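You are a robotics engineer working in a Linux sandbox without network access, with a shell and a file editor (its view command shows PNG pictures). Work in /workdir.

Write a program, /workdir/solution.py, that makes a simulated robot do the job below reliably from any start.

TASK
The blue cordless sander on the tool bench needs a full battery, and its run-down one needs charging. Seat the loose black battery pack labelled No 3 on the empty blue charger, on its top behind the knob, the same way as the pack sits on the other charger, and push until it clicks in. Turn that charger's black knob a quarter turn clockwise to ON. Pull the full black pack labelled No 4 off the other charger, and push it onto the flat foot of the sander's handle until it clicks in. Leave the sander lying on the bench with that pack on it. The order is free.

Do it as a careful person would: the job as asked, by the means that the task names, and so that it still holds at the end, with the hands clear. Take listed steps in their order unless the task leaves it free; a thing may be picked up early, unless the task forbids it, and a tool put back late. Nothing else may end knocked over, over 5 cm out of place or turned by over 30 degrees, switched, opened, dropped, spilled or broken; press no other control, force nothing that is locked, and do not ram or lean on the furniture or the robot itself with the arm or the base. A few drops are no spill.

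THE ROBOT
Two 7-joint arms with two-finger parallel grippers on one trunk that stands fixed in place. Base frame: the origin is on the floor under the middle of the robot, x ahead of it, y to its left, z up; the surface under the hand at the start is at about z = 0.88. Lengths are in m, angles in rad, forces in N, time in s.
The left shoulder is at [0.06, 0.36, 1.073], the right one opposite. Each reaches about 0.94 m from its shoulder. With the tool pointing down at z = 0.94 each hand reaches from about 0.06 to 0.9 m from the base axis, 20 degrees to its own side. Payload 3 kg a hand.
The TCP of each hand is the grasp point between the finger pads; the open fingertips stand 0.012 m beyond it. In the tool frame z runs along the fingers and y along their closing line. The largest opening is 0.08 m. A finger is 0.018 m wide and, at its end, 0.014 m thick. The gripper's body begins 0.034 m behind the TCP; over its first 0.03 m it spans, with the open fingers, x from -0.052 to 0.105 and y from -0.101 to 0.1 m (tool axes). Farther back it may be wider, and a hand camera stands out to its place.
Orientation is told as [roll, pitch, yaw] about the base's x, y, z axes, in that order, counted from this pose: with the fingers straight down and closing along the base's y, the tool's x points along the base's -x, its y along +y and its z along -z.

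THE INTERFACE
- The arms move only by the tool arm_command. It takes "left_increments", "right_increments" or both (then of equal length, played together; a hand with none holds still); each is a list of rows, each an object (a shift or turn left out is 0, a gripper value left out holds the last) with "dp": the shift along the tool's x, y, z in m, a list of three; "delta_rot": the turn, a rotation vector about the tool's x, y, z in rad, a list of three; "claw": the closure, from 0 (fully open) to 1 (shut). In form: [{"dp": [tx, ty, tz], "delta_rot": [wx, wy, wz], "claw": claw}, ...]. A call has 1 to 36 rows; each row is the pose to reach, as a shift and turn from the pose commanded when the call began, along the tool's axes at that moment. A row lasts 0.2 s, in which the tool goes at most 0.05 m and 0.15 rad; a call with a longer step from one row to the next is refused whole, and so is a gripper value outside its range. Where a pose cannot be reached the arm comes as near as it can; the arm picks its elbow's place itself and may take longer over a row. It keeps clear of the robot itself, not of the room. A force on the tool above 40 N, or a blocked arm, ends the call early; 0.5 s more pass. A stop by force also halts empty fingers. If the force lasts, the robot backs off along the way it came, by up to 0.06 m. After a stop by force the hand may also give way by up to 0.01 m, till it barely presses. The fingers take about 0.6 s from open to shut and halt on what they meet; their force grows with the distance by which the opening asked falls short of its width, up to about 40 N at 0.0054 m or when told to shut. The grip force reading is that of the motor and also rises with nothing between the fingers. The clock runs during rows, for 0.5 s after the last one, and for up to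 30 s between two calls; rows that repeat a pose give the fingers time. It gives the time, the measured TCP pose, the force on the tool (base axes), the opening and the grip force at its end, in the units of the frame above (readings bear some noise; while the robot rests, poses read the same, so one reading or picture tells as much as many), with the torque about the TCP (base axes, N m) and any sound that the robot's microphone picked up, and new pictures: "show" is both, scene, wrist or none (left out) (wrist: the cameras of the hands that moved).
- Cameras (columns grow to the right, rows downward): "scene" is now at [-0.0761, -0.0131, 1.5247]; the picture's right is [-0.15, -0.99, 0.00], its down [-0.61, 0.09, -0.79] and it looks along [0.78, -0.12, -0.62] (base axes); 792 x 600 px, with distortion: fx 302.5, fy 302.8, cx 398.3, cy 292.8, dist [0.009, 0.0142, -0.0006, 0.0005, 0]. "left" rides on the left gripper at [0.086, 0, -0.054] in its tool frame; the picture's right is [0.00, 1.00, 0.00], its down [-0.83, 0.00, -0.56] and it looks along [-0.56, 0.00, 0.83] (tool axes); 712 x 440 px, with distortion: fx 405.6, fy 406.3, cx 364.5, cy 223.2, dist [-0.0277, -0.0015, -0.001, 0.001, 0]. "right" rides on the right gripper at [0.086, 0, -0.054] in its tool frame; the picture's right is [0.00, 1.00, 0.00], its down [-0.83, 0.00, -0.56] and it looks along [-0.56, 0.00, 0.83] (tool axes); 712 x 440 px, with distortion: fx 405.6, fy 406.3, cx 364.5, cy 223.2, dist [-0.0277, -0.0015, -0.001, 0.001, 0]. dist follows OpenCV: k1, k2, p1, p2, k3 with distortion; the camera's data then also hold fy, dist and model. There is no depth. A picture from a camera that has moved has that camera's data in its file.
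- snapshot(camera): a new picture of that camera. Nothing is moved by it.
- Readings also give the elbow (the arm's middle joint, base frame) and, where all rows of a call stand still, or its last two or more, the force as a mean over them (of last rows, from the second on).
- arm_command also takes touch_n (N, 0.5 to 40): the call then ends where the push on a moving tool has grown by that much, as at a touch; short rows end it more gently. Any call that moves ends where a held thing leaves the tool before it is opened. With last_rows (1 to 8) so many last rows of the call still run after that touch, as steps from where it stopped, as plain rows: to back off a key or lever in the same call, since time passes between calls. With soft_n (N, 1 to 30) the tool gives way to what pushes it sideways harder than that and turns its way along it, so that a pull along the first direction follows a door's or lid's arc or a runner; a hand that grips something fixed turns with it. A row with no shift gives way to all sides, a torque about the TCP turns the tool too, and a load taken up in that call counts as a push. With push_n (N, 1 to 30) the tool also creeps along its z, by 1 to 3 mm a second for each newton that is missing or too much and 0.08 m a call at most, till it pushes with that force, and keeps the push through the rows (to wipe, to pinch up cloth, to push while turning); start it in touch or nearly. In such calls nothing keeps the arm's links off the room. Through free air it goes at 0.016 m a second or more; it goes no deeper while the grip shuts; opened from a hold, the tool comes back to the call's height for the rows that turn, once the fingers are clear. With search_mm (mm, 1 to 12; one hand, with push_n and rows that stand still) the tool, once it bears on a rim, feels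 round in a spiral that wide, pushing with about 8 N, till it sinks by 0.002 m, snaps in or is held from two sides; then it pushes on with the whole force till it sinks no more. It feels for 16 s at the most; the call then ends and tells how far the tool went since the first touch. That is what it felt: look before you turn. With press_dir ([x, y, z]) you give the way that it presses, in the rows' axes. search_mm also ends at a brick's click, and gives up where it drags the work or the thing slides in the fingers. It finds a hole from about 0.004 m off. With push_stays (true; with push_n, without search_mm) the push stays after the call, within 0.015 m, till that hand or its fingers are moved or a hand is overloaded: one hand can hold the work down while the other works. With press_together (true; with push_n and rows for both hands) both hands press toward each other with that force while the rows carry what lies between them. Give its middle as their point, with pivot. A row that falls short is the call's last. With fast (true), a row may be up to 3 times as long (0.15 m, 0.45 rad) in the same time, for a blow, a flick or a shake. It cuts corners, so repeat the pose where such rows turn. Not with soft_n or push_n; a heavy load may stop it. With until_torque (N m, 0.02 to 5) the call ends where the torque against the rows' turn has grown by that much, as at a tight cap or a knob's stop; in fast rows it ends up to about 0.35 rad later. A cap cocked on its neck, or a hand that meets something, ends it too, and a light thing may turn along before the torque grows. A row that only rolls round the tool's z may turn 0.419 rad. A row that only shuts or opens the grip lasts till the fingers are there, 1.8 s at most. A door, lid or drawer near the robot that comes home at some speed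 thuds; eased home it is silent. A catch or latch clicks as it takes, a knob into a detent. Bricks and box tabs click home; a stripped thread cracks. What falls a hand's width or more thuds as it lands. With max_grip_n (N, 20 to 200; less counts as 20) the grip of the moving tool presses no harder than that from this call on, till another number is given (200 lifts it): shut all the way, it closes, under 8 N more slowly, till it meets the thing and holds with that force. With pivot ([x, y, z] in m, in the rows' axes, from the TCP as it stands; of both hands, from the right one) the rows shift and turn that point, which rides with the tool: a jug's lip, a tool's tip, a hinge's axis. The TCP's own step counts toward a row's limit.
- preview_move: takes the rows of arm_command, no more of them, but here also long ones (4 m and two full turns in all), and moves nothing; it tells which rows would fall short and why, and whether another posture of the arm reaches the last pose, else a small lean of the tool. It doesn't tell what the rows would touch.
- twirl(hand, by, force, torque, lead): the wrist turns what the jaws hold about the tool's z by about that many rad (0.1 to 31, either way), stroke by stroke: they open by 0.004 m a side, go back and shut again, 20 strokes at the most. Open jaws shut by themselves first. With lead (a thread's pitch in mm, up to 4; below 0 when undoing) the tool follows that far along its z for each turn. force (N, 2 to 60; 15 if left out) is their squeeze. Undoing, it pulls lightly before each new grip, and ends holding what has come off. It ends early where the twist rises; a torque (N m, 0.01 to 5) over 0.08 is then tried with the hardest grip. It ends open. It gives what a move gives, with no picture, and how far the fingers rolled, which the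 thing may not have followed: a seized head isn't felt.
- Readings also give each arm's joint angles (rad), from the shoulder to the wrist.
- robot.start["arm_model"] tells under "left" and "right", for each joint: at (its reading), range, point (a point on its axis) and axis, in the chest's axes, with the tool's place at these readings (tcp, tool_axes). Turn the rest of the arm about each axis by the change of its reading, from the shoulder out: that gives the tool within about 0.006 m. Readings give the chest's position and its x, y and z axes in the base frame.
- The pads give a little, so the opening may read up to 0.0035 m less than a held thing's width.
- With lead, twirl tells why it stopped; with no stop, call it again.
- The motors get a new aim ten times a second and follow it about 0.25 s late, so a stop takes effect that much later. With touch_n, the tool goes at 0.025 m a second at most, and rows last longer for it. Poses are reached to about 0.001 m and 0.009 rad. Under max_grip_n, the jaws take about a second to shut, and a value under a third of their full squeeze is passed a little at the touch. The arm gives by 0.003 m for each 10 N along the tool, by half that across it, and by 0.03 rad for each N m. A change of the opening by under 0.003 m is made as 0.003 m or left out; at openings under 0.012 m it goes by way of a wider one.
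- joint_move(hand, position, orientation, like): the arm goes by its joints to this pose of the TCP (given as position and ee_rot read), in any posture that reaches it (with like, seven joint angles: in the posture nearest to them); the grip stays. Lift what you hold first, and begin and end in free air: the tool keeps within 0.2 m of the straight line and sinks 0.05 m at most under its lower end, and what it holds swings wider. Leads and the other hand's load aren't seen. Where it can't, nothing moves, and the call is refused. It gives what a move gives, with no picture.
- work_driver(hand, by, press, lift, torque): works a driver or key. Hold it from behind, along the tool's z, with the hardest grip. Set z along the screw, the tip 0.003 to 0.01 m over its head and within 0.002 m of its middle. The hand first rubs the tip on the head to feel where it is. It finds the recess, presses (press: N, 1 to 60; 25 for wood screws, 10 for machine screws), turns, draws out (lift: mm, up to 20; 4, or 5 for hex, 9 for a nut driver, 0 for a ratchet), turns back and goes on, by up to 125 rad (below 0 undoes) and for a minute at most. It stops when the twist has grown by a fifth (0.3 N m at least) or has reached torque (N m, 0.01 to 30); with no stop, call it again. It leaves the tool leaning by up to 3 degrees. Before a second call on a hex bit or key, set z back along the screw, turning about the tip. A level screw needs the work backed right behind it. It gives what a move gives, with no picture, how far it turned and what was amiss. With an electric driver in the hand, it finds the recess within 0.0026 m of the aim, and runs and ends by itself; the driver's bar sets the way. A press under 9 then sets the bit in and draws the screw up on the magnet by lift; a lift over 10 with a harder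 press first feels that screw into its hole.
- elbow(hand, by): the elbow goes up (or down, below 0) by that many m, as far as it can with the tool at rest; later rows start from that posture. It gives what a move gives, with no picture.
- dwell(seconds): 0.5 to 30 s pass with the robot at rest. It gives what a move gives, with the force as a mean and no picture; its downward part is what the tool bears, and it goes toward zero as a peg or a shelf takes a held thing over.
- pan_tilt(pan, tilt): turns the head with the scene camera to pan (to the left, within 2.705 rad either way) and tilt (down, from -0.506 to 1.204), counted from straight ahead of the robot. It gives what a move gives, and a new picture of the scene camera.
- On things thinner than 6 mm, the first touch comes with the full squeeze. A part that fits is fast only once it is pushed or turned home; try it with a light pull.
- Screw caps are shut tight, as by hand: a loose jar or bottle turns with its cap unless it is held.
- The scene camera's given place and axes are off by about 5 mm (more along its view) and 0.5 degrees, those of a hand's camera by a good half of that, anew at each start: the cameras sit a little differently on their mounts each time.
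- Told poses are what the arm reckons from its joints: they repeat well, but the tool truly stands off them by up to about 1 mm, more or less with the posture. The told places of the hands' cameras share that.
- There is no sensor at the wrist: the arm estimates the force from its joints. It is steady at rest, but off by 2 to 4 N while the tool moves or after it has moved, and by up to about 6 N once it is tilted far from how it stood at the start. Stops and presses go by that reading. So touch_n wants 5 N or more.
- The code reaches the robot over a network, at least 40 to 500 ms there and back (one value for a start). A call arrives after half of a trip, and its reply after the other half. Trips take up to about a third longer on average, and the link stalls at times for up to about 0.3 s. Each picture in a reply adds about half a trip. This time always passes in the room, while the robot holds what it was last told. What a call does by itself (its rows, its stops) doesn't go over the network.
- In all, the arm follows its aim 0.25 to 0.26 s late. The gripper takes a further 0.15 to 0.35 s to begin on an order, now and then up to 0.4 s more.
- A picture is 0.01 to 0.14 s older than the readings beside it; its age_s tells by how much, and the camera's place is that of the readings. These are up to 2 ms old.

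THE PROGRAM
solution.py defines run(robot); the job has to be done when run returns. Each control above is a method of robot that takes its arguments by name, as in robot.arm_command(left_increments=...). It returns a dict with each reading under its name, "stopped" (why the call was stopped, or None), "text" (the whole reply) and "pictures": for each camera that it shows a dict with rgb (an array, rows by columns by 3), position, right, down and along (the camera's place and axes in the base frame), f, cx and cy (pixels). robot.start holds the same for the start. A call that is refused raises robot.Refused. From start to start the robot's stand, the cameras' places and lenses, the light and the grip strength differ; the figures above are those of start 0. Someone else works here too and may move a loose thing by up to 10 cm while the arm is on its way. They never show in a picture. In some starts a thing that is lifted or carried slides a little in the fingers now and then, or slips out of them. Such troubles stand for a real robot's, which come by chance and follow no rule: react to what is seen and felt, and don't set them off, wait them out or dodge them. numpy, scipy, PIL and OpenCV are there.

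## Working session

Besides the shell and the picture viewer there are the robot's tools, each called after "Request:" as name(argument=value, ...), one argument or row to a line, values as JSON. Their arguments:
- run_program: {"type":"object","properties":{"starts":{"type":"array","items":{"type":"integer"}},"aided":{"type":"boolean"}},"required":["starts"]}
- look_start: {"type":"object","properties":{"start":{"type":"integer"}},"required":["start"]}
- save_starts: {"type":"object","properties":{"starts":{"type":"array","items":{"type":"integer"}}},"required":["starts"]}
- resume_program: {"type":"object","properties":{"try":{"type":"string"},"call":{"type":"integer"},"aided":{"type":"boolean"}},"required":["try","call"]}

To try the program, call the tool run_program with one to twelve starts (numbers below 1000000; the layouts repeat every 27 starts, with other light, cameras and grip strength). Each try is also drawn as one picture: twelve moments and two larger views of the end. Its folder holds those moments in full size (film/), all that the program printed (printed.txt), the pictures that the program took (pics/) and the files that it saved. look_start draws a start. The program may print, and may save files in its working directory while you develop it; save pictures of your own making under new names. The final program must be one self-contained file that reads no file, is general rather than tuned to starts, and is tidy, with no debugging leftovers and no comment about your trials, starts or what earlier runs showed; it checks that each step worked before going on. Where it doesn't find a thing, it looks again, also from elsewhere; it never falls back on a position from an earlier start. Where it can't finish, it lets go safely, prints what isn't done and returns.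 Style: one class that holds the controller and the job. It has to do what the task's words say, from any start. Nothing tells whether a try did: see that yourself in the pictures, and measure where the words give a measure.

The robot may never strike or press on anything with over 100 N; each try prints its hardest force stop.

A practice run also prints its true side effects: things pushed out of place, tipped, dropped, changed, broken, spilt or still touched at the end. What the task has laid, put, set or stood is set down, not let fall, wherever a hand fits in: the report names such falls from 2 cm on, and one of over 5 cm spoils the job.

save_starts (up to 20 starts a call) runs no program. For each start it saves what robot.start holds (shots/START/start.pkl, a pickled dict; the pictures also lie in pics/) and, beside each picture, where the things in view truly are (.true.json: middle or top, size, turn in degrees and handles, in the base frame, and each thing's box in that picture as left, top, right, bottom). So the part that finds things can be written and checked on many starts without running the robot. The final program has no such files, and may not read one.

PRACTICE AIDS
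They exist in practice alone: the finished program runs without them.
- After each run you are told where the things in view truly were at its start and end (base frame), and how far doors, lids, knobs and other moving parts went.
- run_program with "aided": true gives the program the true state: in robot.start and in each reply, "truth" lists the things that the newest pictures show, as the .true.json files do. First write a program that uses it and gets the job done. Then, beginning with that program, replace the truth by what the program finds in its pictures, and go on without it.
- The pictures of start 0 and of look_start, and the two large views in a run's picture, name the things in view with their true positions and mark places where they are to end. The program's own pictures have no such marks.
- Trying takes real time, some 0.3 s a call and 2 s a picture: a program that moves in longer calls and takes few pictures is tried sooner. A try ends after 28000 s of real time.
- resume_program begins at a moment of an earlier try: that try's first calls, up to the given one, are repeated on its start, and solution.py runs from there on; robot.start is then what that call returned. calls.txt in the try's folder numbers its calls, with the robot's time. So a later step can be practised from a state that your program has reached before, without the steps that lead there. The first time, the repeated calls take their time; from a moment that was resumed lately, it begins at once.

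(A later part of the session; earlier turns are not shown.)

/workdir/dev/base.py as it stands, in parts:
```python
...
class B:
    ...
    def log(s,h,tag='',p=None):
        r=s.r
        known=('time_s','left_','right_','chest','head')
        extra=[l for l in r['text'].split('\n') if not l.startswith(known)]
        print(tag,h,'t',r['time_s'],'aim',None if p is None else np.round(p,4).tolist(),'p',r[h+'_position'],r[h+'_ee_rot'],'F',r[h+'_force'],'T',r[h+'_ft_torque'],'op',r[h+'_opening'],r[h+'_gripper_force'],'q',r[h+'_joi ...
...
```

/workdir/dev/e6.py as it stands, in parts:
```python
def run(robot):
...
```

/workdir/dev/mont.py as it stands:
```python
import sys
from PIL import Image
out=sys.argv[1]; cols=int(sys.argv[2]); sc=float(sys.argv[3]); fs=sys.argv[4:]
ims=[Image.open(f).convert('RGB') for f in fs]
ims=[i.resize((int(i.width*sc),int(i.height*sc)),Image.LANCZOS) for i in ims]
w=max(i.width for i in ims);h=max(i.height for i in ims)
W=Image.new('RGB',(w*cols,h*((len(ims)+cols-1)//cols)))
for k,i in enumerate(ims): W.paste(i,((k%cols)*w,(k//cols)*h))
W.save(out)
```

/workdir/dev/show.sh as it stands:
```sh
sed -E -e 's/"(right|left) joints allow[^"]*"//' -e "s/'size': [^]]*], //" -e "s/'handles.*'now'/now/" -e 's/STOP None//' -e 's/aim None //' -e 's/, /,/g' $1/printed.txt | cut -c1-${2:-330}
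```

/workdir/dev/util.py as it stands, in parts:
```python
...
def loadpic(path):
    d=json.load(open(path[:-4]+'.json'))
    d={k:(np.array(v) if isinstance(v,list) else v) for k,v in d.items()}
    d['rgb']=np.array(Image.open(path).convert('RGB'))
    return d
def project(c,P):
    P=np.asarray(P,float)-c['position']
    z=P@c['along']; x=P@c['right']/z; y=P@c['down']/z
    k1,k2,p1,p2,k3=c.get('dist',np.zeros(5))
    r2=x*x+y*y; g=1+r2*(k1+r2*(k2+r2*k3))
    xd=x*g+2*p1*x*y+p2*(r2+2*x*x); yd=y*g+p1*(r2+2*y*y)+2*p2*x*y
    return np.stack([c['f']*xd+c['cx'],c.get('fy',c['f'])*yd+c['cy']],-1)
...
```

Request:
run_program(
  starts=[0,1,2,7,9,11],
  aided=true,
)

```text
start 0: the program ran to its end; ended at 87 s after 30 calls; force stops 0; side effects: battery tipped; battery is still touched; picture: runs/007_start0/film.png
truly, at the start (base frame, m): right battery charger middle [0.75, -0.03, 1.055], turned -90.0 degrees; right battery charger switch middle [0.54, -0.065, 0.945], turned to 0.0 degrees (shut 0.0, open 90.0); left battery charger middle [0.75, 0.23, 1.055], turned -90.0 degrees; cordless sander middle [0.528, -0.39, 0.916], turned -90.0 degrees
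truly, at the end (base frame, m): right battery charger middle [0.75, -0.03, 1.055], turned -90.0 degrees; right battery charger switch middle [0.54, -0.065, 0.945], turned to 0.0 degrees (shut 0.0, open 90.0); left battery charger middle [0.75, 0.23, 1.055], turned -90.0 degrees; cordless sander middle [0.528, -0.39, 0.916], turned -90.0 degrees; battery pack middle [0.449, -0.114, 1.118], turned 90.0 degrees; left battery charger switch middle [0.54, 0.195, 0.945], turned to 90.0 degrees (shut 0.0, open 90.0); cordless sander trigger middle [0.522, -0.411, 0.916], slid to -0.0 (shut 0.0, open 0.006); drivers drawer middle [0.524, 0.0, 0.751], slid to 0.0 (shut 0.0, open 0.337); battery pack middle [0.63, 0.23, 0.96], turned -90.0 degrees
truly, parts that move: right battery charger switch turns from 0 (shut) to 90 (open) degrees: 0 at the start, 0 to 0 on the way, 0 at the end; left battery charger switch turns from 0 (shut) to 90 (open) degrees: 90 at the start, 90 to 90 on the way, 90 at the end; drivers drawer slides from 0 (shut) to 337 (open) mm: 0 at the start, 0 to 0 on the way, 0 at the end; cordless sander trigger slides from 0 (shut) to 6 (open) mm: -0 at the start, -0 to -0 on the way, -0 at the end; first screw cabinet drawer slides from 0 (shut) to 120 (open) mm: -0 at the start, -0 to -0 on the way, -0 at the end; seventh screw cabinet drawer slides from 0 (shut) to 120 (open) mm: 0 at the start, 0 to 0 on the way, 0 at the end; second screw cabinet drawer slides from 0 (shut) to 120 (open) mm: 0 at the start, 0 to 0 on the way, 0 at the end; spanners drawer slides from 0 (shut) to 337 (open) mm: 0 at the start, 0 to 0 on the way, 0 at the end
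522, -0.411, 0.916], 'handles': [[0.522, -0.404, 0.916]], 'moves': 'slides', 'axis': [0.0, -1.0, 0.0], 'now': -0.0, 'shut_open': [0.0, 0.006]}
    TRUTH {'name': 'battery pack', 'centre': [0.63, 0.23, 0.96], 'size': [0.11, 0.072, 0.06], 'yaw': -90.0, 'tilt': 0, 'foot_top_z': [0.93, 0.99]}
 right t 68.3 aim [0.42, -0.17, 1.02] p [0.4197, -0.17, 1.02] [0.0, 0.004, -0.005] F [-0.5, 0.2, -1.1] T [-0.09, -0.01, -0.04] op 0.0799 0.1 q [0.133, -0.382, 0.347, 2.588, 0.162, 0.923, 0.365] STOP None ["right joints allow a turn about the tool's z of: [2.443, -4.887]"]
 right t 70.0 aim [0.42, -0.17, 0.96] p [0.4202, -0.1701, 0.9596] [0.0, 0.004, 0.002] F [-0.2, 0.4, -0.6] T [-0.03, 0.02, 0.0] op 0.0799 0.2 q [0.124, -0.262, 0.374, 2.66, 0.143, 0.733, 0.379] STOP None ["right joints allow a turn about the tool's z of: [2.269, -4.189]"]
 right t 72.1 aim [0.42, -0.17, 0.915] p [0.4198, -0.1701, 0.9156] [-0.003, -0.005, 0.002] F [-1.0, 0.5, -0.9] T [-0.17, -0.09, 0.06] op 0.0799 0.0 q [0.108, -0.15, 0.394, 2.697, 0.096, 0.583, 0.417] STOP None ["right joints allow a turn about the tool's z of: [1.745, -4.189]"]
grip right t 74.2 aim None p [0.42, -0.1703, 0.9156] [-0.002, -0.005, 0.002] F [-1.8, -1.0, 1.8] T [0.3, 0.25, 0.04] op 0.072 40.2 q [0.108, -0.15, 0.394, 2.697, 0.096, 0.581, 0.417] STOP None ["right joints allow a turn about the tool's z of: [1.745, -4.189]"]
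 right t 77.2 aim [0.42, -0.17, 1.1] p [0.4205, -0.1709, 1.1005] [0.0, 0.002, -0.007] F [-0.1, 0.5, -6.4] T [-0.18, -0.03, 0.12] op 0.072 39.6 q [0.14, -0.476, 0.309, 2.452, 0.154, 1.152, 0.36] STOP None ["right joints allow a turn about the tool's z of: [2.618, -5.061]"]
 right t 81.4 aim [0.45, -0.12, 1.12] p [0.4489, -0.1187, 1.1198] [-0.01, -1.224, 1.578] F [-0.6, -1.2, -4.8] T [-0.19, -0.04, -0.09] op 0.072 40.2 q [1.131, -0.576, -0.815, 2.608, 1.121, 0.82, -2.025] STOP None ["right joints allow a turn about the tool's z of: [4.189, -2.967]"]
view left t 85.1 aim [0.45, -0.0135, 1.2128] p [0.4508, -0.0144, 1.2136] [0.002, -0.531, -1.573] F [-0.3, -0.2, 2.0] T [0.19, 0.16, -0.06] op 0.0799 0.0 q [0.461, -0.262, 0.169, 2.103, 0.548, 1.03, -1.164] STOP None ["left joints allow a turn about the tool's z of: [2.443, -3.316]"]
view left t 87.1 aim [0.3888, -0.004, 1.1742] p [0.3889, -0.0027, 1.1749] [-0.002, -0.873, -1.039] F [0.3, -0.8, 3.8] T [0.57, 0.28, -0.08] op 0.0799 0.1 q [0.546, -0.552, 0.332, 2.602, 1.009, 0.321, -0.984] STOP None ["left joints allow a turn about the tool's z of: [4.189, -3.142]"]

start 1: the program ran to its end; ended at 58 s after 22 calls; force stops 0; side effects: none; picture: runs/007_start1/film.png
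truly, at the start (base frame, m): right battery charger middle [0.75, 0.07, 1.055], turned -90.0 degrees; right battery charger switch middle [0.54, 0.035, 0.945], turned to 0.0 degrees (shut 0.0, open 90.0); left battery charger middle [0.75, 0.33, 1.055], turned -90.0 degrees; cordless sander middle [0.528, -0.29, 0.916], turned -90.0 degrees
truly, at the end (base frame, m): right battery charger middle [0.75, 0.07, 1.055], turned -90.0 degrees; right battery charger switch middle [0.54, 0.035, 0.945], turned to 0.0 degrees (shut 0.0, open 90.0); left battery charger middle [0.75, 0.33, 1.055], turned -90.0 degrees; cordless sander middle [0.528, -0.29, 0.916], turned -90.0 degrees; battery pack middle [0.42, -0.07, 0.91], turned 0.0 degrees; cordless sander trigger middle [0.522, -0.311, 0.916], slid to -0.0 (shut 0.0, open 0.006); left battery charger switch middle [0.54, 0.295, 0.945], turned to 90.0 degrees (shut 0.0, open 90.0); drivers drawer middle [0.524, 0.1, 0.751], slid to 0.0 (shut 0.0, open 0.337); battery pack middle [0.63, 0.33, 0.96], turned -90.0 degrees
truly, parts that move: right battery charger switch turns from 0 (shut) to 90 (open) degrees: 0 at the start, 0 to 0 on the way, 0 at the end; left battery charger switch turns from 0 (shut) to 90 (open) degrees: 90 at the start, 90 to 90 on the way, 90 at the end; drivers drawer slides from 0 (shut) to 337 (open) mm: 0 at the start, 0 to 0 on the way, 0 at the end; cordless sander trigger slides from 0 (shut) to 6 (open) mm: -0 at the start, -0 to -0 on the way, -0 at the end; first screw cabinet drawer slides from 0 (shut) to 120 (open) mm: -0 at the start, -0 to -0 on the way, -0 at the end; seventh screw cabinet drawer slides from 0 (shut) to 120 (open) mm: 0 at the start, 0 to 0 on the way,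 0 at the end; second screw cabinet drawer slides from 0 (shut) to 120 (open) mm: 0 at the start, 0 to 0 on the way, 0 at the end; spanners drawer slides from 0 (shut) to 337 (open) mm: 0 at the start, 0 to 0 on the way, 0 at the end
_top_z': [0.88, 0.952], 'handles': [[0.485, -0.342, 0.916]]}
    TRUTH {'name': 'battery pack', 'centre': [0.42, -0.07, 0.91], 'size': [0.11, 0.072, 0.06], 'yaw': 0.0, 'tilt': 0, 'foot_top_z': [0.88, 0.939]}
    TRUTH {'name': 'cordless sander trigger', 'centre': [0.522, -0.311, 0.916], 'handles': [[0.522, -0.304, 0.916]], 'moves': 'slides', 'axis': [0.0, -1.0, 0.0], 'now': -0.0, 'shut_open': [0.0, 0.006]}
    TRUTH {'name': 'battery pack', 'centre': [0.63, 0.33, 0.96], 'size': [0.11, 0.072, 0.06], 'yaw': -90.0, 'tilt': 0, 'foot_top_z': [0.93, 0.99]}
view right t 55.0 aim [0.4155, -0.0444, 1.022] p [0.4162, -0.0442, 1.0214] [-0.003, 0.0, -1.403] F [-0.2, -1.2, 0.1] T [0.11, -0.1, 0.07] op 0.0801 0.1 q [0.079, -0.187, 0.634, 2.377, 0.143, 0.925, 2.019] STOP None ["right joints allow a turn about the tool's z of: [0.0, -5.76]"]
    TRUTH {'name': 'cordless sander', 'centre': [0.528, -0.29, 0.916], 'size': [0.212, 0.072, 0.224], 'yaw': -90.0, 'tilt': 90, 'foot_top_z': [0.88, 0.952], 'handles': [[0.485, -0.342, 0.916]]}
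    TRUTH {'name': 'battery pack', 'centre': [0.42, -0.07, 0.91], 'size': [0.11, 0.072, 0.06], 'yaw': 0.0, 'tilt': 0, 'foot_top_z': [0.88, 0.939]}
    TRUTH {'name': 'cordless sander trigger', 'centre': [0.522, -0.311, 0.916], 'handles': [[0.522, -0.304, 0.916]], 'moves': 'slides', 'axis': [0.0, -1.0, 0.0], 'now': -0.0, 'shut_open': [0.0, 0.006]}
    TRUTH {'name': 'battery pack', 'centre': [0.63, 0.33, 0.96], 'size': [0.11, 0.072, 0.06], 'yaw': -90.0, 'tilt': 0, 'foot_top_z': [0.93, 0.99]}
view right t 58.0 aim [0.3491, -0.07, 1.0005] p [0.3488, -0.0703, 1.0012] [0.002, -0.436, 0.007] F [0.7, 0.2, -0.9] T [0.1, -0.13, -0.06] op 0.0801 0.1 q [0.33, -0.504, 0.569, 2.82, -0.141, 0.471, 0.988] STOP None ["right joints allow a turn about the tool's z of: [1.92, -5.236]"]
    TRUTH {'name': 'cordless sander', 'centre': [0.528, -0.29, 0.916], 'size': [0.212, 0.072, 0.224], 'yaw': -90.0, 'tilt': 90, 'foot_top_z': [0.88, 0.952], 'handles': [[0.485, -0.342, 0.916]]}
    TRUTH {'name': 'battery pack', 'centre': [0.42, -0.07, 0.91], 'size': [0.11, 0.072, 0.06], 'yaw': 0.0, 'tilt': 0, 'foot_top_z': [0.88, 0.939]}
    TRUTH {'name': 'cordless sander trigger', 'centre': [0.522, -0.311, 0.916], 'handles': [[0.522, -0.304, 0.916]], 'moves': 'slides', 'axis': [0.0, -1.0, 0.0], 'now': -0.0, 'shut_open': [0.0, 0.006]}
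    TRUTH {'name': 'battery pack', 'centre': [0.63, 0.33, 0.96], 'size': [0.11, 0.072, 0.06], 'yaw': -90.0, 'tilt': 0, 'foot_top_z': [0.93, 0.99]}

start 2: the program ran to its end; ended at 61 s after 22 calls; force stops 0; side effects: none; picture: runs/007_start2/film.png
truly, at the start (base frame, m): right battery charger middle [0.75, 0.02, 1.055], turned -90.0 degrees; right battery charger switch middle [0.54, -0.015, 0.945], turned to 0.0 degrees (shut 0.0, open 90.0); left battery charger middle [0.75, 0.28, 1.055], turned -90.0 degrees; cordless sander middle [0.528, -0.34, 0.916], turned -90.0 degrees
truly, at the end (base frame, m): right battery charger middle [0.75, 0.02, 1.055], turned -90.0 degrees; right battery charger switch middle [0.54, -0.015, 0.945], turned to 0.0 degrees (shut 0.0, open 90.0); left battery charger middle [0.75, 0.28, 1.055], turned -90.0 degrees; cordless sander middle [0.528, -0.34, 0.916], turned -90.0 degrees; battery pack middle [0.42, -0.12, 0.91], turned 0.0 degrees; cordless sander trigger middle [0.522, -0.361, 0.916], slid to -0.0 (shut 0.0, open 0.006); left battery charger switch middle [0.54, 0.245, 0.945], turned to 90.0 degrees (shut 0.0, open 90.0); drivers drawer middle [0.524, 0.05, 0.751], slid to 0.0 (shut 0.0, open 0.337); battery pack middle [0.63, 0.28, 0.96], turned -90.0 degrees
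truly, parts that move: right battery charger switch turns from 0 (shut) to 90 (open) degrees: 0 at the start, 0 to 0 on the way, 0 at the end; left battery charger switch turns from 0 (shut) to 90 (open) degrees: 90 at the start, 90 to 90 on the way, 90 at the end; drivers drawer slides from 0 (shut) to 337 (open) mm: 0 at the start, 0 to 0 on the way, 0 at the end; cordless sander trigger slides from 0 (shut) to 6 (open) mm: -0 at the start, -0 to -0 on the way, -0 at the end; first screw cabinet drawer slides from 0 (shut) to 120 (open) mm: -0 at the start, -0 to -0 on the way, -0 at the end; seventh screw cabinet drawer slides from 0 (shut) to 120 (open) mm: 0 at the start, 0 to 0 on the way, 0 at the end; second screw cabinet drawer slides from 0 (shut) to 120 (open) mm: 0 at the start, 0 to 0 on the way, 0 at the end; spanners drawer slides from 0 (shut) to 337 (open) mm: 0 at the start, 0 to 0 on the way, 0 at the end
_top_z': [0.88, 0.952], 'handles': [[0.485, -0.392, 0.916]]}
    TRUTH {'name': 'battery pack', 'centre': [0.42, -0.12, 0.91], 'size': [0.11, 0.072, 0.06], 'yaw': 0.0, 'tilt': 0, 'foot_top_z': [0.88, 0.939]}
    TRUTH {'name': 'cordless sander trigger', 'centre': [0.522, -0.361, 0.916], 'handles': [[0.522, -0.354, 0.916]], 'moves': 'slides', 'axis': [0.0, -1.0, 0.0], 'now': -0.0, 'shut_open': [0.0, 0.006]}
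    TRUTH {'name': 'battery pack', 'centre': [0.63, 0.28, 0.96], 'size': [0.11, 0.072, 0.06], 'yaw': -90.0, 'tilt': 0, 'foot_top_z': [0.93, 0.99]}
view right t 58.0 aim [0.4155, -0.0944, 1.022] p [0.4159, -0.0949, 1.0223] [0.0, 0.005, -1.4] F [-1.2, 0.0, -0.7] T [0.12, -0.1, -0.08] op 0.08 0.0 q [-0.073, -0.326, 0.695, 2.477, 0.264, 0.935, 1.838] STOP None ["right joints allow a turn about the tool's z of: [0.698, -5.76]"]
    TRUTH {'name': 'cordless sander', 'centre': [0.528, -0.34, 0.916], 'size': [0.212, 0.072, 0.224], 'yaw': -90.0, 'tilt': 90, 'foot_top_z': [0.88, 0.952], 'handles': [[0.485, -0.392, 0.916]]}
    TRUTH {'name': 'battery pack', 'centre': [0.42, -0.12, 0.91], 'size': [0.11, 0.072, 0.06], 'yaw': 0.0, 'tilt': 0, 'foot_top_z': [0.88, 0.939]}
    TRUTH {'name': 'cordless sander trigger', 'centre': [0.522, -0.361, 0.916], 'handles': [[0.522, -0.354, 0.916]], 'moves': 'slides', 'axis': [0.0, -1.0, 0.0], 'now': -0.0, 'shut_open': [0.0, 0.006]}
    TRUTH {'name': 'battery pack', 'centre': [0.63, 0.28, 0.96], 'size': [0.11, 0.072, 0.06], 'yaw': -90.0, 'tilt': 0, 'foot_top_z': [0.93, 0.99]}
view right t 61.2 aim [0.3491, -0.12, 1.0005] p [0.349, -0.1201, 1.0008] [-0.004, -0.435, 0.011] F [-0.6, -0.8, 0.2] T [0.22, 0.04, -0.25] op 0.08 0.1 q [0.305, -0.639, 0.539, 2.934, 0.009, 0.461, 0.787] STOP None ["right joints allow a turn about the tool's z of: [2.094, -5.061]"]
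    TRUTH {'name': 'cordless sander', 'centre': [0.528, -0.34, 0.916], 'size': [0.212, 0.072, 0.224], 'yaw': -90.0, 'tilt': 90, 'foot_top_z': [0.88, 0.952], 'handles': [[0.485, -0.392, 0.916]]}
    TRUTH {'name': 'battery pack', 'centre': [0.42, -0.12, 0.91], 'size': [0.11, 0.072, 0.06], 'yaw': 0.0, 'tilt': 0, 'foot_top_z': [0.88, 0.939]}
    TRUTH {'name': 'cordless sander trigger', 'centre': [0.522, -0.361, 0.916], 'handles': [[0.522, -0.354, 0.916]], 'moves': 'slides', 'axis': [0.0, -1.0, 0.0], 'now': -0.0, 'shut_open': [0.0, 0.006]}
    TRUTH {'name': 'battery pack', 'centre': [0.63, 0.28, 0.96], 'size': [0.11, 0.072, 0.06], 'yaw': -90.0, 'tilt': 0, 'foot_top_z': [0.93, 0.99]}

start 7: the program ran to its end; ended at 65 s after 22 calls; force stops 0; side effects: none; picture: runs/007_start7/film.png
truly, at the start (base frame, m): right battery charger middle [0.75, 0.07, 1.055], turned -90.0 degrees; right battery charger switch middle [0.54, 0.035, 0.945], turned to 0.0 degrees (shut 0.0, open 90.0); left battery charger middle [0.75, 0.33, 1.055], turned -90.0 degrees; cordless sander middle [0.528, -0.29, 0.916], turned -90.0 degrees
truly, at the end (base frame, m): right battery charger middle [0.75, 0.07, 1.055], turned -90.0 degrees; right battery charger switch middle [0.54, 0.035, 0.945], turned to 0.0 degrees (shut 0.0, open 90.0); left battery charger middle [0.75, 0.33, 1.055], turned -90.0 degrees; cordless sander middle [0.528, -0.29, 0.916], turned -90.0 degrees; battery pack middle [0.42, -0.07, 0.91], turned 0.0 degrees; cordless sander trigger middle [0.522, -0.311, 0.916], slid to -0.0 (shut 0.0, open 0.006); left battery charger switch middle [0.54, 0.295, 0.945], turned to 90.0 degrees (shut 0.0, open 90.0); drivers drawer middle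 [0.524, 0.1, 0.751], slid to 0.0 (shut 0.0, open 0.337); battery pack middle [0.63, 0.33, 0.96], turned -90.0 degrees; spanners drawer middle [0.524, -0.4, 0.751], slid to 0.0 (shut 0.0, open 0.337)
truly, parts that move: right battery charger switch turns from 0 (shut) to 90 (open) degrees: 0 at the start, 0 to 0 on the way, 0 at the end; left battery charger switch turns from 0 (shut) to 90 (open) degrees: 90 at the start, 90 to 90 on the way, 90 at the end; drivers drawer slides from 0 (shut) to 337 (open) mm: 0 at the start, 0 to 0 on the way, 0 at the end; cordless sander trigger slides from 0 (shut) to 6 (open) mm: -0 at the start, -0 to -0 on the way, -0 at the end; first screw cabinet drawer slides from 0 (shut) to 120 (open) mm: -0 at the start, -0 to -0 on the way, -0 at the end; seventh screw cabinet drawer slides from 0 (shut) to 120 (open) mm: 0 at the start, 0 to 0 on the way, 0 at the end; second screw cabinet drawer slides from 0 (shut) to 120 (open) mm: 0 at the start, 0 to 0 on the way, 0 at the end; spanners drawer slides from 0 (shut) to 337 (open) mm: 0 at the start, 0 to 0 on the way, 0 at the end
ot_top_z': [0.88, 0.952], 'handles': [[0.485, -0.342, 0.916]]}
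    TRUTH {'name': 'battery pack', 'centre': [0.42, -0.07, 0.91], 'size': [0.11, 0.072, 0.06], 'yaw': 0.0, 'tilt': 0, 'foot_top_z': [0.88, 0.939]}
    TRUTH {'name': 'cordless sander trigger', 'centre': [0.522, -0.311, 0.916], 'handles': [[0.522, -0.304, 0.916]], 'moves': 'slides', 'axis': [0.0, -1.0, 0.0], 'now': -0.0, 'shut_open': [0.0, 0.006]}
    TRUTH {'name': 'battery pack', 'centre': [0.63, 0.33, 0.96], 'size': [0.11, 0.072, 0.06], 'yaw': -90.0, 'tilt': 0, 'foot_top_z': [0.93, 0.99]}
view right t 61.2 aim [0.4155, -0.0444, 1.022] p [0.4151, -0.0442, 1.0215] [0.007, -0.002, -1.4] F [0.1, 0.3, -2.2] T [-0.09, 0.02, 0.01] op 0.08 0.1 q [0.106, -0.19, 0.611, 2.384, 0.131, 0.913, 2.028] STOP None ["right joints allow a turn about the tool's z of: [0.0, -5.76]"]
    TRUTH {'name': 'cordless sander', 'centre': [0.528, -0.29, 0.916], 'size': [0.212, 0.072, 0.224], 'yaw': -90.0, 'tilt': 90, 'foot_top_z': [0.88, 0.952], 'handles': [[0.485, -0.342, 0.916]]}
    TRUTH {'name': 'battery pack', 'centre': [0.42, -0.07, 0.91], 'size': [0.11, 0.072, 0.06], 'yaw': 0.0, 'tilt': 0, 'foot_top_z': [0.88, 0.939]}
    TRUTH {'name': 'cordless sander trigger', 'centre': [0.522, -0.311, 0.916], 'handles': [[0.522, -0.304, 0.916]], 'moves': 'slides', 'axis': [0.0, -1.0, 0.0], 'now': -0.0, 'shut_open': [0.0, 0.006]}
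    TRUTH {'name': 'battery pack', 'centre': [0.63, 0.33, 0.96], 'size': [0.11, 0.072, 0.06], 'yaw': -90.0, 'tilt': 0, 'foot_top_z': [0.93, 0.99]}
view right t 64.5 aim [0.3491, -0.07, 1.0005] p [0.3492, -0.0706, 1.0016] [-0.005, -0.431, 0.005] F [1.0, 1.1, -1.8] T [-0.1, -0.02, -0.18] op 0.08 0.1 q [0.361, -0.49, 0.531, 2.812, -0.187, 0.487, 1.021] STOP None ["right joints allow a turn about the tool's z of: [1.92, -5.236]"]
    TRUTH {'name': 'cordless sander', 'centre': [0.528, -0.29, 0.916], 'size': [0.212, 0.072, 0.224], 'yaw': -90.0, 'tilt': 90, 'foot_top_z': [0.88, 0.952], 'handles': [[0.485, -0.342, 0.916]]}
    TRUTH {'name': 'battery pack', 'centre': [0.42, -0.07, 0.91], 'size': [0.11, 0.072, 0.06], 'yaw': 0.0, 'tilt': 0, 'foot_top_z': [0.88, 0.939]}
    TRUTH {'name': 'cordless sander trigger', 'centre': [0.522, -0.311, 0.916], 'handles': [[0.522, -0.304, 0.916]], 'moves': 'slides', 'axis': [0.0, -1.0, 0.0], 'now': -0.0, 'shut_open': [0.0, 0.006]}
    TRUTH {'name': 'battery pack', 'centre': [0.63, 0.33, 0.96], 'size': [0.11, 0.072, 0.06], 'yaw': -90.0, 'tilt': 0, 'foot_top_z': [0.93, 0.99]}

start 9: the program ran to its end; ended at 72 s after 22 calls; force stops 1, the hardest at 40 N; side effects: none; picture: runs/007_start9/film.png
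truly, at the start (base frame, m): right battery charger middle [0.75, -0.03, 1.055], turned -90.0 degrees; right battery charger switch middle [0.54, -0.065, 0.945], turned to 0.0 degrees (shut 0.0, open 90.0); left battery charger middle [0.75, 0.23, 1.055], turned -90.0 degrees; cordless sander middle [0.528, -0.39, 0.916], turned -90.0 degrees; left battery charger switch middle [0.54, 0.195, 0.945], turned to 90.0 degrees (shut 0.0, open 90.0); battery pack middle [0.63, 0.23, 0.96], turned -90.0 degrees
truly, at the end (base frame, m): right battery charger middle [0.75, -0.03, 1.055], turned -90.0 degrees; right battery charger switch middle [0.54, -0.065, 0.945], turned to 0.0 degrees (shut 0.0, open 90.0); left battery charger middle [0.75, 0.23, 1.055], turned -90.0 degrees; cordless sander middle [0.528, -0.39, 0.916], turned -90.0 degrees; battery pack middle [0.42, -0.17, 0.91], turned 0.0 degrees; cordless sander trigger middle [0.522, -0.411, 0.916], slid to -0.0 (shut 0.0, open 0.006); left battery charger switch middle [0.54, 0.195, 0.945], turned to 90.0 degrees (shut 0.0, open 90.0); drivers drawer middle [0.524, 0.0, 0.751], slid to 0.0 (shut 0.0, open 0.337); battery pack middle [0.63, 0.23, 0.96], turned -90.0 degrees; spanners drawer middle [0.524, -0.5, 0.751], slid to 0.0 (shut 0.0, open 0.337)
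truly, parts that move: right battery charger switch turns from 0 (shut) to 90 (open) degrees: 0 at the start, 0 to 0 on the way, 0 at the end; left battery charger switch turns from 0 (shut) to 90 (open) degrees: 90 at the start, 90 to 90 on the way, 90 at the end; drivers drawer slides from 0 (shut) to 337 (open) mm: 0 at the start, 0 to 0 on the way, 0 at the end; cordless sander trigger slides from 0 (shut) to 6 (open) mm: -0 at the start, -0 to -0 on the way, -0 at the end; first screw cabinet drawer slides from 0 (shut) to 120 (open) mm: -0 at the start, -0 to -0 on the way, -0 at the end; seventh screw cabinet drawer slides from 0 (shut) to 120 (open) mm: 0 at the start, 0 to 0 on the way, 0 at the end; second screw cabinet drawer slides from 0 (shut) to 120 (open) mm: 0 at the start, 0 to 0 on the way, 0 at the end; spanners drawer slides from 0 (shut) to 337 (open) mm: 0 at the start, 0 to 0 on the way, 0 at the end
 'battery pack', 'centre': [0.42, -0.17, 0.91], 'size': [0.11, 0.072, 0.06], 'yaw': 0.0, 'tilt': 0, 'foot_top_z': [0.88, 0.939]}
    TRUTH {'name': 'cordless sander trigger', 'centre': [0.522, -0.411, 0.916], 'handles': [[0.522, -0.404, 0.916]], 'moves': 'slides', 'axis': [0.0, -1.0, 0.0], 'now': -0.0, 'shut_open': [0.0, 0.006]}
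    TRUTH {'name': 'battery pack', 'centre': [0.63, 0.23, 0.96], 'size': [0.11, 0.072, 0.06], 'yaw': -90.0, 'tilt': 0, 'foot_top_z': [0.93, 0.99]}
view right t 68.3 aim [0.4155, -0.1444, 1.022] p [0.4149, -0.1448, 1.0221] [0.0, 0.002, -1.398] F [0.8, 0.2, 1.7] T [0.04, 0.07, 0.09] op 0.08 0.1 q [0.923, -0.363, -0.372, 2.566, -0.162, 0.923, 2.07] STOP None ["right joints allow a turn about the tool's z of: [0.0, -6.283]", 'stops so far: 1, the hardest at 40 N']
    TRUTH {'name': 'cordless sander', 'centre': [0.528, -0.39, 0.916], 'size': [0.212, 0.072, 0.224], 'yaw': -90.0, 'tilt': 90, 'foot_top_z': [0.88, 0.952], 'handles': [[0.485, -0.442, 0.916]]}
    TRUTH {'name': 'battery pack', 'centre': [0.42, -0.17, 0.91], 'size': [0.11, 0.072, 0.06], 'yaw': 0.0, 'tilt': 0, 'foot_top_z': [0.88, 0.939]}
    TRUTH {'name': 'cordless sander trigger', 'centre': [0.522, -0.411, 0.916], 'handles': [[0.522, -0.404, 0.916]], 'moves': 'slides', 'axis': [0.0, -1.0, 0.0], 'now': -0.0, 'shut_open': [0.0, 0.006]}
    TRUTH {'name': 'battery pack', 'centre': [0.63, 0.23, 0.96], 'size': [0.11, 0.072, 0.06], 'yaw': -90.0, 'tilt': 0, 'foot_top_z': [0.93, 0.99]}
view right t 71.9 aim [0.3491, -0.17, 1.0005] p [0.3493, -0.1699, 0.9999] [-0.005, -0.436, 0.004] F [0.0, 0.9, 1.4] T [-0.02, 0.2, -0.05] op 0.08 0.0 q [0.927, -0.723, -0.349, 2.979, -0.852, 0.658, 1.257] STOP None ["right joints allow a turn about the tool's z of: [1.222, -5.236]", 'stops so far: 1, the hardest at 40 N']
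    TRUTH {'name': 'cordless sander', 'centre': [0.528, -0.39, 0.916], 'size': [0.212, 0.072, 0.224], 'yaw': -90.0, 'tilt': 90, 'foot_top_z': [0.88, 0.952], 'handles': [[0.485, -0.442, 0.916]]}
    TRUTH {'name': 'battery pack', 'centre': [0.42, -0.17, 0.91], 'size': [0.11, 0.072, 0.06], 'yaw': 0.0, 'tilt': 0, 'foot_top_z': [0.88, 0.939]}
    TRUTH {'name': 'cordless sander trigger', 'centre': [0.522, -0.411, 0.916], 'handles': [[0.522, -0.404, 0.916]], 'moves': 'slides', 'axis': [0.0, -1.0, 0.0], 'now': -0.0, 'shut_open': [0.0, 0.006]}
    TRUTH {'name': 'battery pack', 'centre': [0.63, 0.23, 0.96], 'size': [0.11, 0.072, 0.06], 'yaw': -90.0, 'tilt': 0, 'foot_top_z': [0.93, 0.99]}

start 11: the program ran to its end; ended at 65 s after 22 calls; force stops 0; side effects: none; picture: runs/007_start11/film.png
truly, at the start (base frame, m): right battery charger middle [0.75, 0.02, 1.055], turned -90.0 degrees; right battery charger switch middle [0.54, -0.015, 0.945], turned to 0.0 degrees (shut 0.0, open 90.0); left battery charger middle [0.75, 0.28, 1.055], turned -90.0 degrees; cordless sander middle [0.528, -0.34, 0.916], turned -90.0 degrees
truly, at the end (base frame, m): right battery charger middle [0.75, 0.02, 1.055], turned -90.0 degrees; right battery charger switch middle [0.54, -0.015, 0.945], turned to 0.0 degrees (shut 0.0, open 90.0); left battery charger middle [0.75, 0.28, 1.055], turned -90.0 degrees; cordless sander middle [0.528, -0.34, 0.916], turned -90.0 degrees; battery pack middle [0.42, -0.12, 0.91], turned 0.0 degrees; cordless sander trigger middle [0.522, -0.361, 0.916], slid to -0.0 (shut 0.0, open 0.006); left battery charger switch middle [0.54, 0.245, 0.945], turned to 90.0 degrees (shut 0.0, open 90.0); drivers drawer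 middle [0.524, 0.05, 0.751], slid to 0.0 (shut 0.0, open 0.337); battery pack middle [0.63, 0.28, 0.96], turned -90.0 degrees
truly, parts that move: right battery charger switch turns from 0 (shut) to 90 (open) degrees: 0 at the start, 0 to 0 on the way, 0 at the end; left battery charger switch turns from 0 (shut) to 90 (open) degrees: 90 at the start, 90 to 90 on the way, 90 at the end; drivers drawer slides from 0 (shut) to 337 (open) mm: 0 at the start, 0 to 0 on the way, 0 at the end; cordless sander trigger slides from 0 (shut) to 6 (open) mm: -0 at the start, -0 to -0 on the way, -0 at the end; first screw cabinet drawer slides from 0 (shut) to 120 (open) mm: -0 at the start, -0 to -0 on the way, -0 at the end; seventh screw cabinet drawer slides from 0 (shut) to 120 (open) mm: 0 at the start, 0 to 0 on the way, 0 at the end; second screw cabinet drawer slides from 0 (shut) to 120 (open) mm: 0 at the start, 0 to 0 on the way, 0 at the end; thirteenth screw cabinet drawer slides from 0 (shut) to 120 (open) mm: 0 at the start, 0 to 0 on the way, 0 at the end
p_z': [0.88, 0.952], 'handles': [[0.485, -0.392, 0.916]]}
    TRUTH {'name': 'battery pack', 'centre': [0.42, -0.12, 0.91], 'size': [0.11, 0.072, 0.06], 'yaw': 0.0, 'tilt': 0, 'foot_top_z': [0.88, 0.939]}
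    TRUTH {'name': 'cordless sander trigger', 'centre': [0.522, -0.361, 0.916], 'handles': [[0.522, -0.354, 0.916]], 'moves': 'slides', 'axis': [0.0, -1.0, 0.0], 'now': -0.0, 'shut_open': [0.0, 0.006]}
    TRUTH {'name': 'battery pack', 'centre': [0.63, 0.28, 0.96], 'size': [0.11, 0.072, 0.06], 'yaw': -90.0, 'tilt': 0, 'foot_top_z': [0.93, 0.99]}
view right t 61.3 aim [0.4155, -0.0944, 1.022] p [0.4158, -0.0954, 1.0219] [0.004, -0.005, -1.393] F [0.1, -0.7, -0.7] T [-0.11, -0.13, 0.17] op 0.08 0.1 q [-0.087, -0.33, 0.712, 2.475, 0.258, 0.935, 1.834] STOP None ["right joints allow a turn about the tool's z of: [0.698, -5.76]"]
    TRUTH {'name': 'cordless sander', 'centre': [0.528, -0.34, 0.916], 'size': [0.212, 0.072, 0.224], 'yaw': -90.0, 'tilt': 90, 'foot_top_z': [0.88, 0.952], 'handles': [[0.485, -0.392, 0.916]]}
    TRUTH {'name': 'battery pack', 'centre': [0.42, -0.12, 0.91], 'size': [0.11, 0.072, 0.06], 'yaw': 0.0, 'tilt': 0, 'foot_top_z': [0.88, 0.939]}
    TRUTH {'name': 'cordless sander trigger', 'centre': [0.522, -0.361, 0.916], 'handles': [[0.522, -0.354, 0.916]], 'moves': 'slides', 'axis': [0.0, -1.0, 0.0], 'now': -0.0, 'shut_open': [0.0, 0.006]}
    TRUTH {'name': 'battery pack', 'centre': [0.63, 0.28, 0.96], 'size': [0.11, 0.072, 0.06], 'yaw': -90.0, 'tilt': 0, 'foot_top_z': [0.93, 0.99]}
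view right t 64.7 aim [0.3491, -0.12, 1.0005] p [0.3495, -0.1197, 1.0011] [0.002, -0.435, 0.0] F [0.1, -1.0, 0.3] T [-0.06, -0.21, 0.21] op 0.08 0.0 q [0.298, -0.639, 0.548, 2.932, 0.021, 0.463, 0.787] STOP None ["right joints allow a turn about the tool's z of: [2.094, -5.061]"]
    TRUTH {'name': 'cordless sander', 'centre': [0.528, -0.34, 0.916], 'size': [0.212, 0.072, 0.224], 'yaw': -90.0, 'tilt': 90, 'foot_top_z': [0.88, 0.952], 'handles': [[0.485, -0.392, 0.916]]}
    TRUTH {'name': 'battery pack', 'centre': [0.42, -0.12, 0.91], 'size': [0.11, 0.072, 0.06], 'yaw': 0.0, 'tilt': 0, 'foot_top_z': [0.88, 0.939]}
    TRUTH {'name': 'cordless sander trigger', 'centre': [0.522, -0.361, 0.916], 'handles': [[0.522, -0.354, 0.916]], 'moves': 'slides', 'axis': [0.0, -1.0, 0.0], 'now': -0.0, 'shut_open': [0.0, 0.006]}
    TRUTH {'name': 'battery pack', 'centre': [0.63, 0.28, 0.96], 'size': [0.11, 0.072, 0.06], 'yaw': -90.0, 'tilt': 0, 'foot_top_z': [0.93, 0.99]}
```

```bash
cd /workdir; mkdir -p data; for s in 0 1 2 7 9 11; do cp -r runs/007_start$s/pics data/s$s; done
sh dev/show.sh runs/007_start9 420 | grep -av TRUTH | grep -a -B2 -m1 STOP; ls data/s0 | grep png | tr '\n' ' '; P=data/s0;  python3 dev/mont.py /tmp/m.jpg 3 0.7 $(ls $P/*_right.png | tail -12 | sed -n '1,3p;5,6p;10p') $(ls $P/*_left.png | tail -2) $(ls runs/007_start9/film/* | sed -n 4p)
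```

```text
view right t 4.8 aim [0.5596,0.035,1.1413] p [0.4507,-0.095,1.3059] [0.0,0.178,0.005] F [1.3,0.4,1.9] T [-0.05,0.05,0.09] op 0.08 0.0 q [2.517,-1.007,-0.99,1.501,-0.754,2.149,1.319] STOP stopped in row 8 (right hand): the force on the tool passed its limit at 40 N (the readings are from after the stop) (hand on the other arm); the commanded pose is now the measured one [,'stops so far: 1,the hardest at 40 N','stopped
000_left.png 000_right.png 000_scene.png 001_right.png 002_right.png 004_right.png 005_right.png 007_right.png 010_left.png 011_left.png 013_left.png 014_left.png 016_left.png 019_right.png 020_right.png 022_right.png 023_right.png 025_right.png 026_right.png 028_right.png 029_right.png 031_right.png 032_right.png 034_right.png 035_right.png 036_right.png 038_right.png 039_right.png 041_right.png 042_left.png 044_left.png 
```

View /tmp/m.jpg

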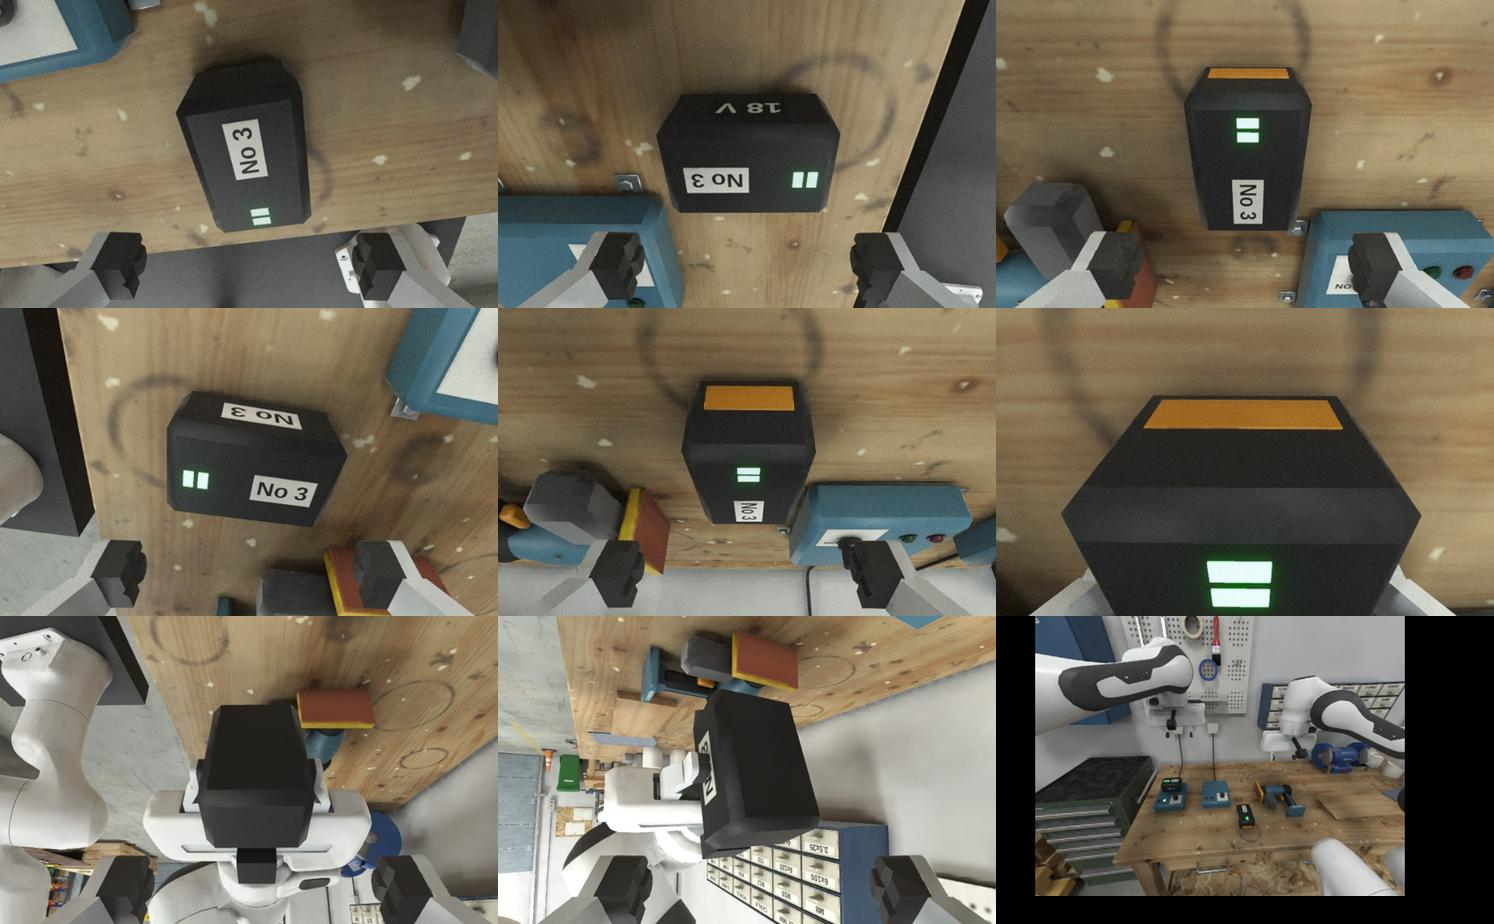

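```bash
cd /workdir
cat > /tmp/a.py <<'E'
import sys; sys.path.insert(0,'dev')
from util import *
pts={'plate':(0.52,-0.045,0.93),'blue':(0.62,-0.03,0.93),'wood':(0.36,-0.28,0.88),'wood2':(0.58,0.1,0.88),'pack':(0.41,-0.15,0.94),'barrel':(0.575,-0.36,0.95),'head':(0.58,-0.475,0.945),'box':(0.49,-0.337,0.94)}
out={k:[] for k in pts}
for s in range(14):
    dy=[0,0.1,0.05][s%3]
    for h in('scene','left','right'):
        c=loadpic(f'shots/{s}/pics/000_{h}.png'); im=cv2.blur(c['rgb'],(3,3))
        if h=='scene': continue
        for k,p in pts.items():
            u,v=project(c,np.array(p)+[0,dy,0])
            if 5<u<705 and 5<v<325: out[k].append(im[int(v),int(u)])
for k,v in out.items():
    v=np.array(v,float); s=v.sum(1); f=np.c_[s/3,np.log((v[:,0]+5)/(v[:,2]+5)),np.log((v[:,1]+5)/np.sqrt((v[:,0]+5)*(v[:,2]+5)))]
    print(k,len(v),'V,lnR/B,lnG/sqrtRB min',f.min(0).round(2),'med',np.median(f,0).round(2),'max',f.max(0).round(2))
fs=[]
for s in (1,2,7,9,11):
    r=sorted(glob.glob(f'data/s{s}/*_right.png')); fs+=[r[3],r[7],r[8],r[12]]
import subprocess; subprocess.run(['python3','dev/mont.py','/tmp/m.jpg','4','0.5']+fs)
E
python3 /tmp/a.py
```

```text
plate 28 V,lnR/B,lnG/sqrtRB min [ 1.7333e+02 -8.0000e-02 -1.0000e-02] med [2.03e+02 3.00e-02 2.00e-02] max [2.49e+02 2.00e-01 4.00e-02]
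blue 28 V,lnR/B,lnG/sqrtRB min [73.67 -0.69  0.11] med [91.33 -0.55  0.14] max [110.    -0.38   0.15]
wood 11 V,lnR/B,lnG/sqrtRB min [1.0133e+02 2.9000e-01 4.0000e-02] med [1.27e+02 4.70e-01 6.00e-02] max [1.3867e+02 5.0000e-01 8.0000e-02]
wood2 28 V,lnR/B,lnG/sqrtRB min [6.9e+01 3.6e-01 3.0e-02] med [8.983e+01 5.900e-01 6.000e-02] max [1.09e+02 8.30e-01 8.00e-02]
pack 19 V,lnR/B,lnG/sqrtRB min [ 4.433e+01 -1.600e-01 -2.000e-02] med [ 5.167e+01 -4.000e-02  1.000e-02] max [6.133e+01 1.700e-01 6.000e-02]
barrel 22 V,lnR/B,lnG/sqrtRB min [66.33 -0.65  0.09] med [84.67 -0.5   0.12] max [117.33  -0.28   0.14]
head 18 V,lnR/B,lnG/sqrtRB min [28.   -0.19 -0.05] med [39.83 -0.05  0.  ] max [5.3e+01 1.4e-01 2.0e-02]
box 20 V,lnR/B,lnG/sqrtRB min [ 4.3e+01 -1.3e-01 -3.0e-02] med [ 5.617e+01 -2.000e-02  0.000e+00] max [7.6e+01 1.9e-01 2.0e-02]
```

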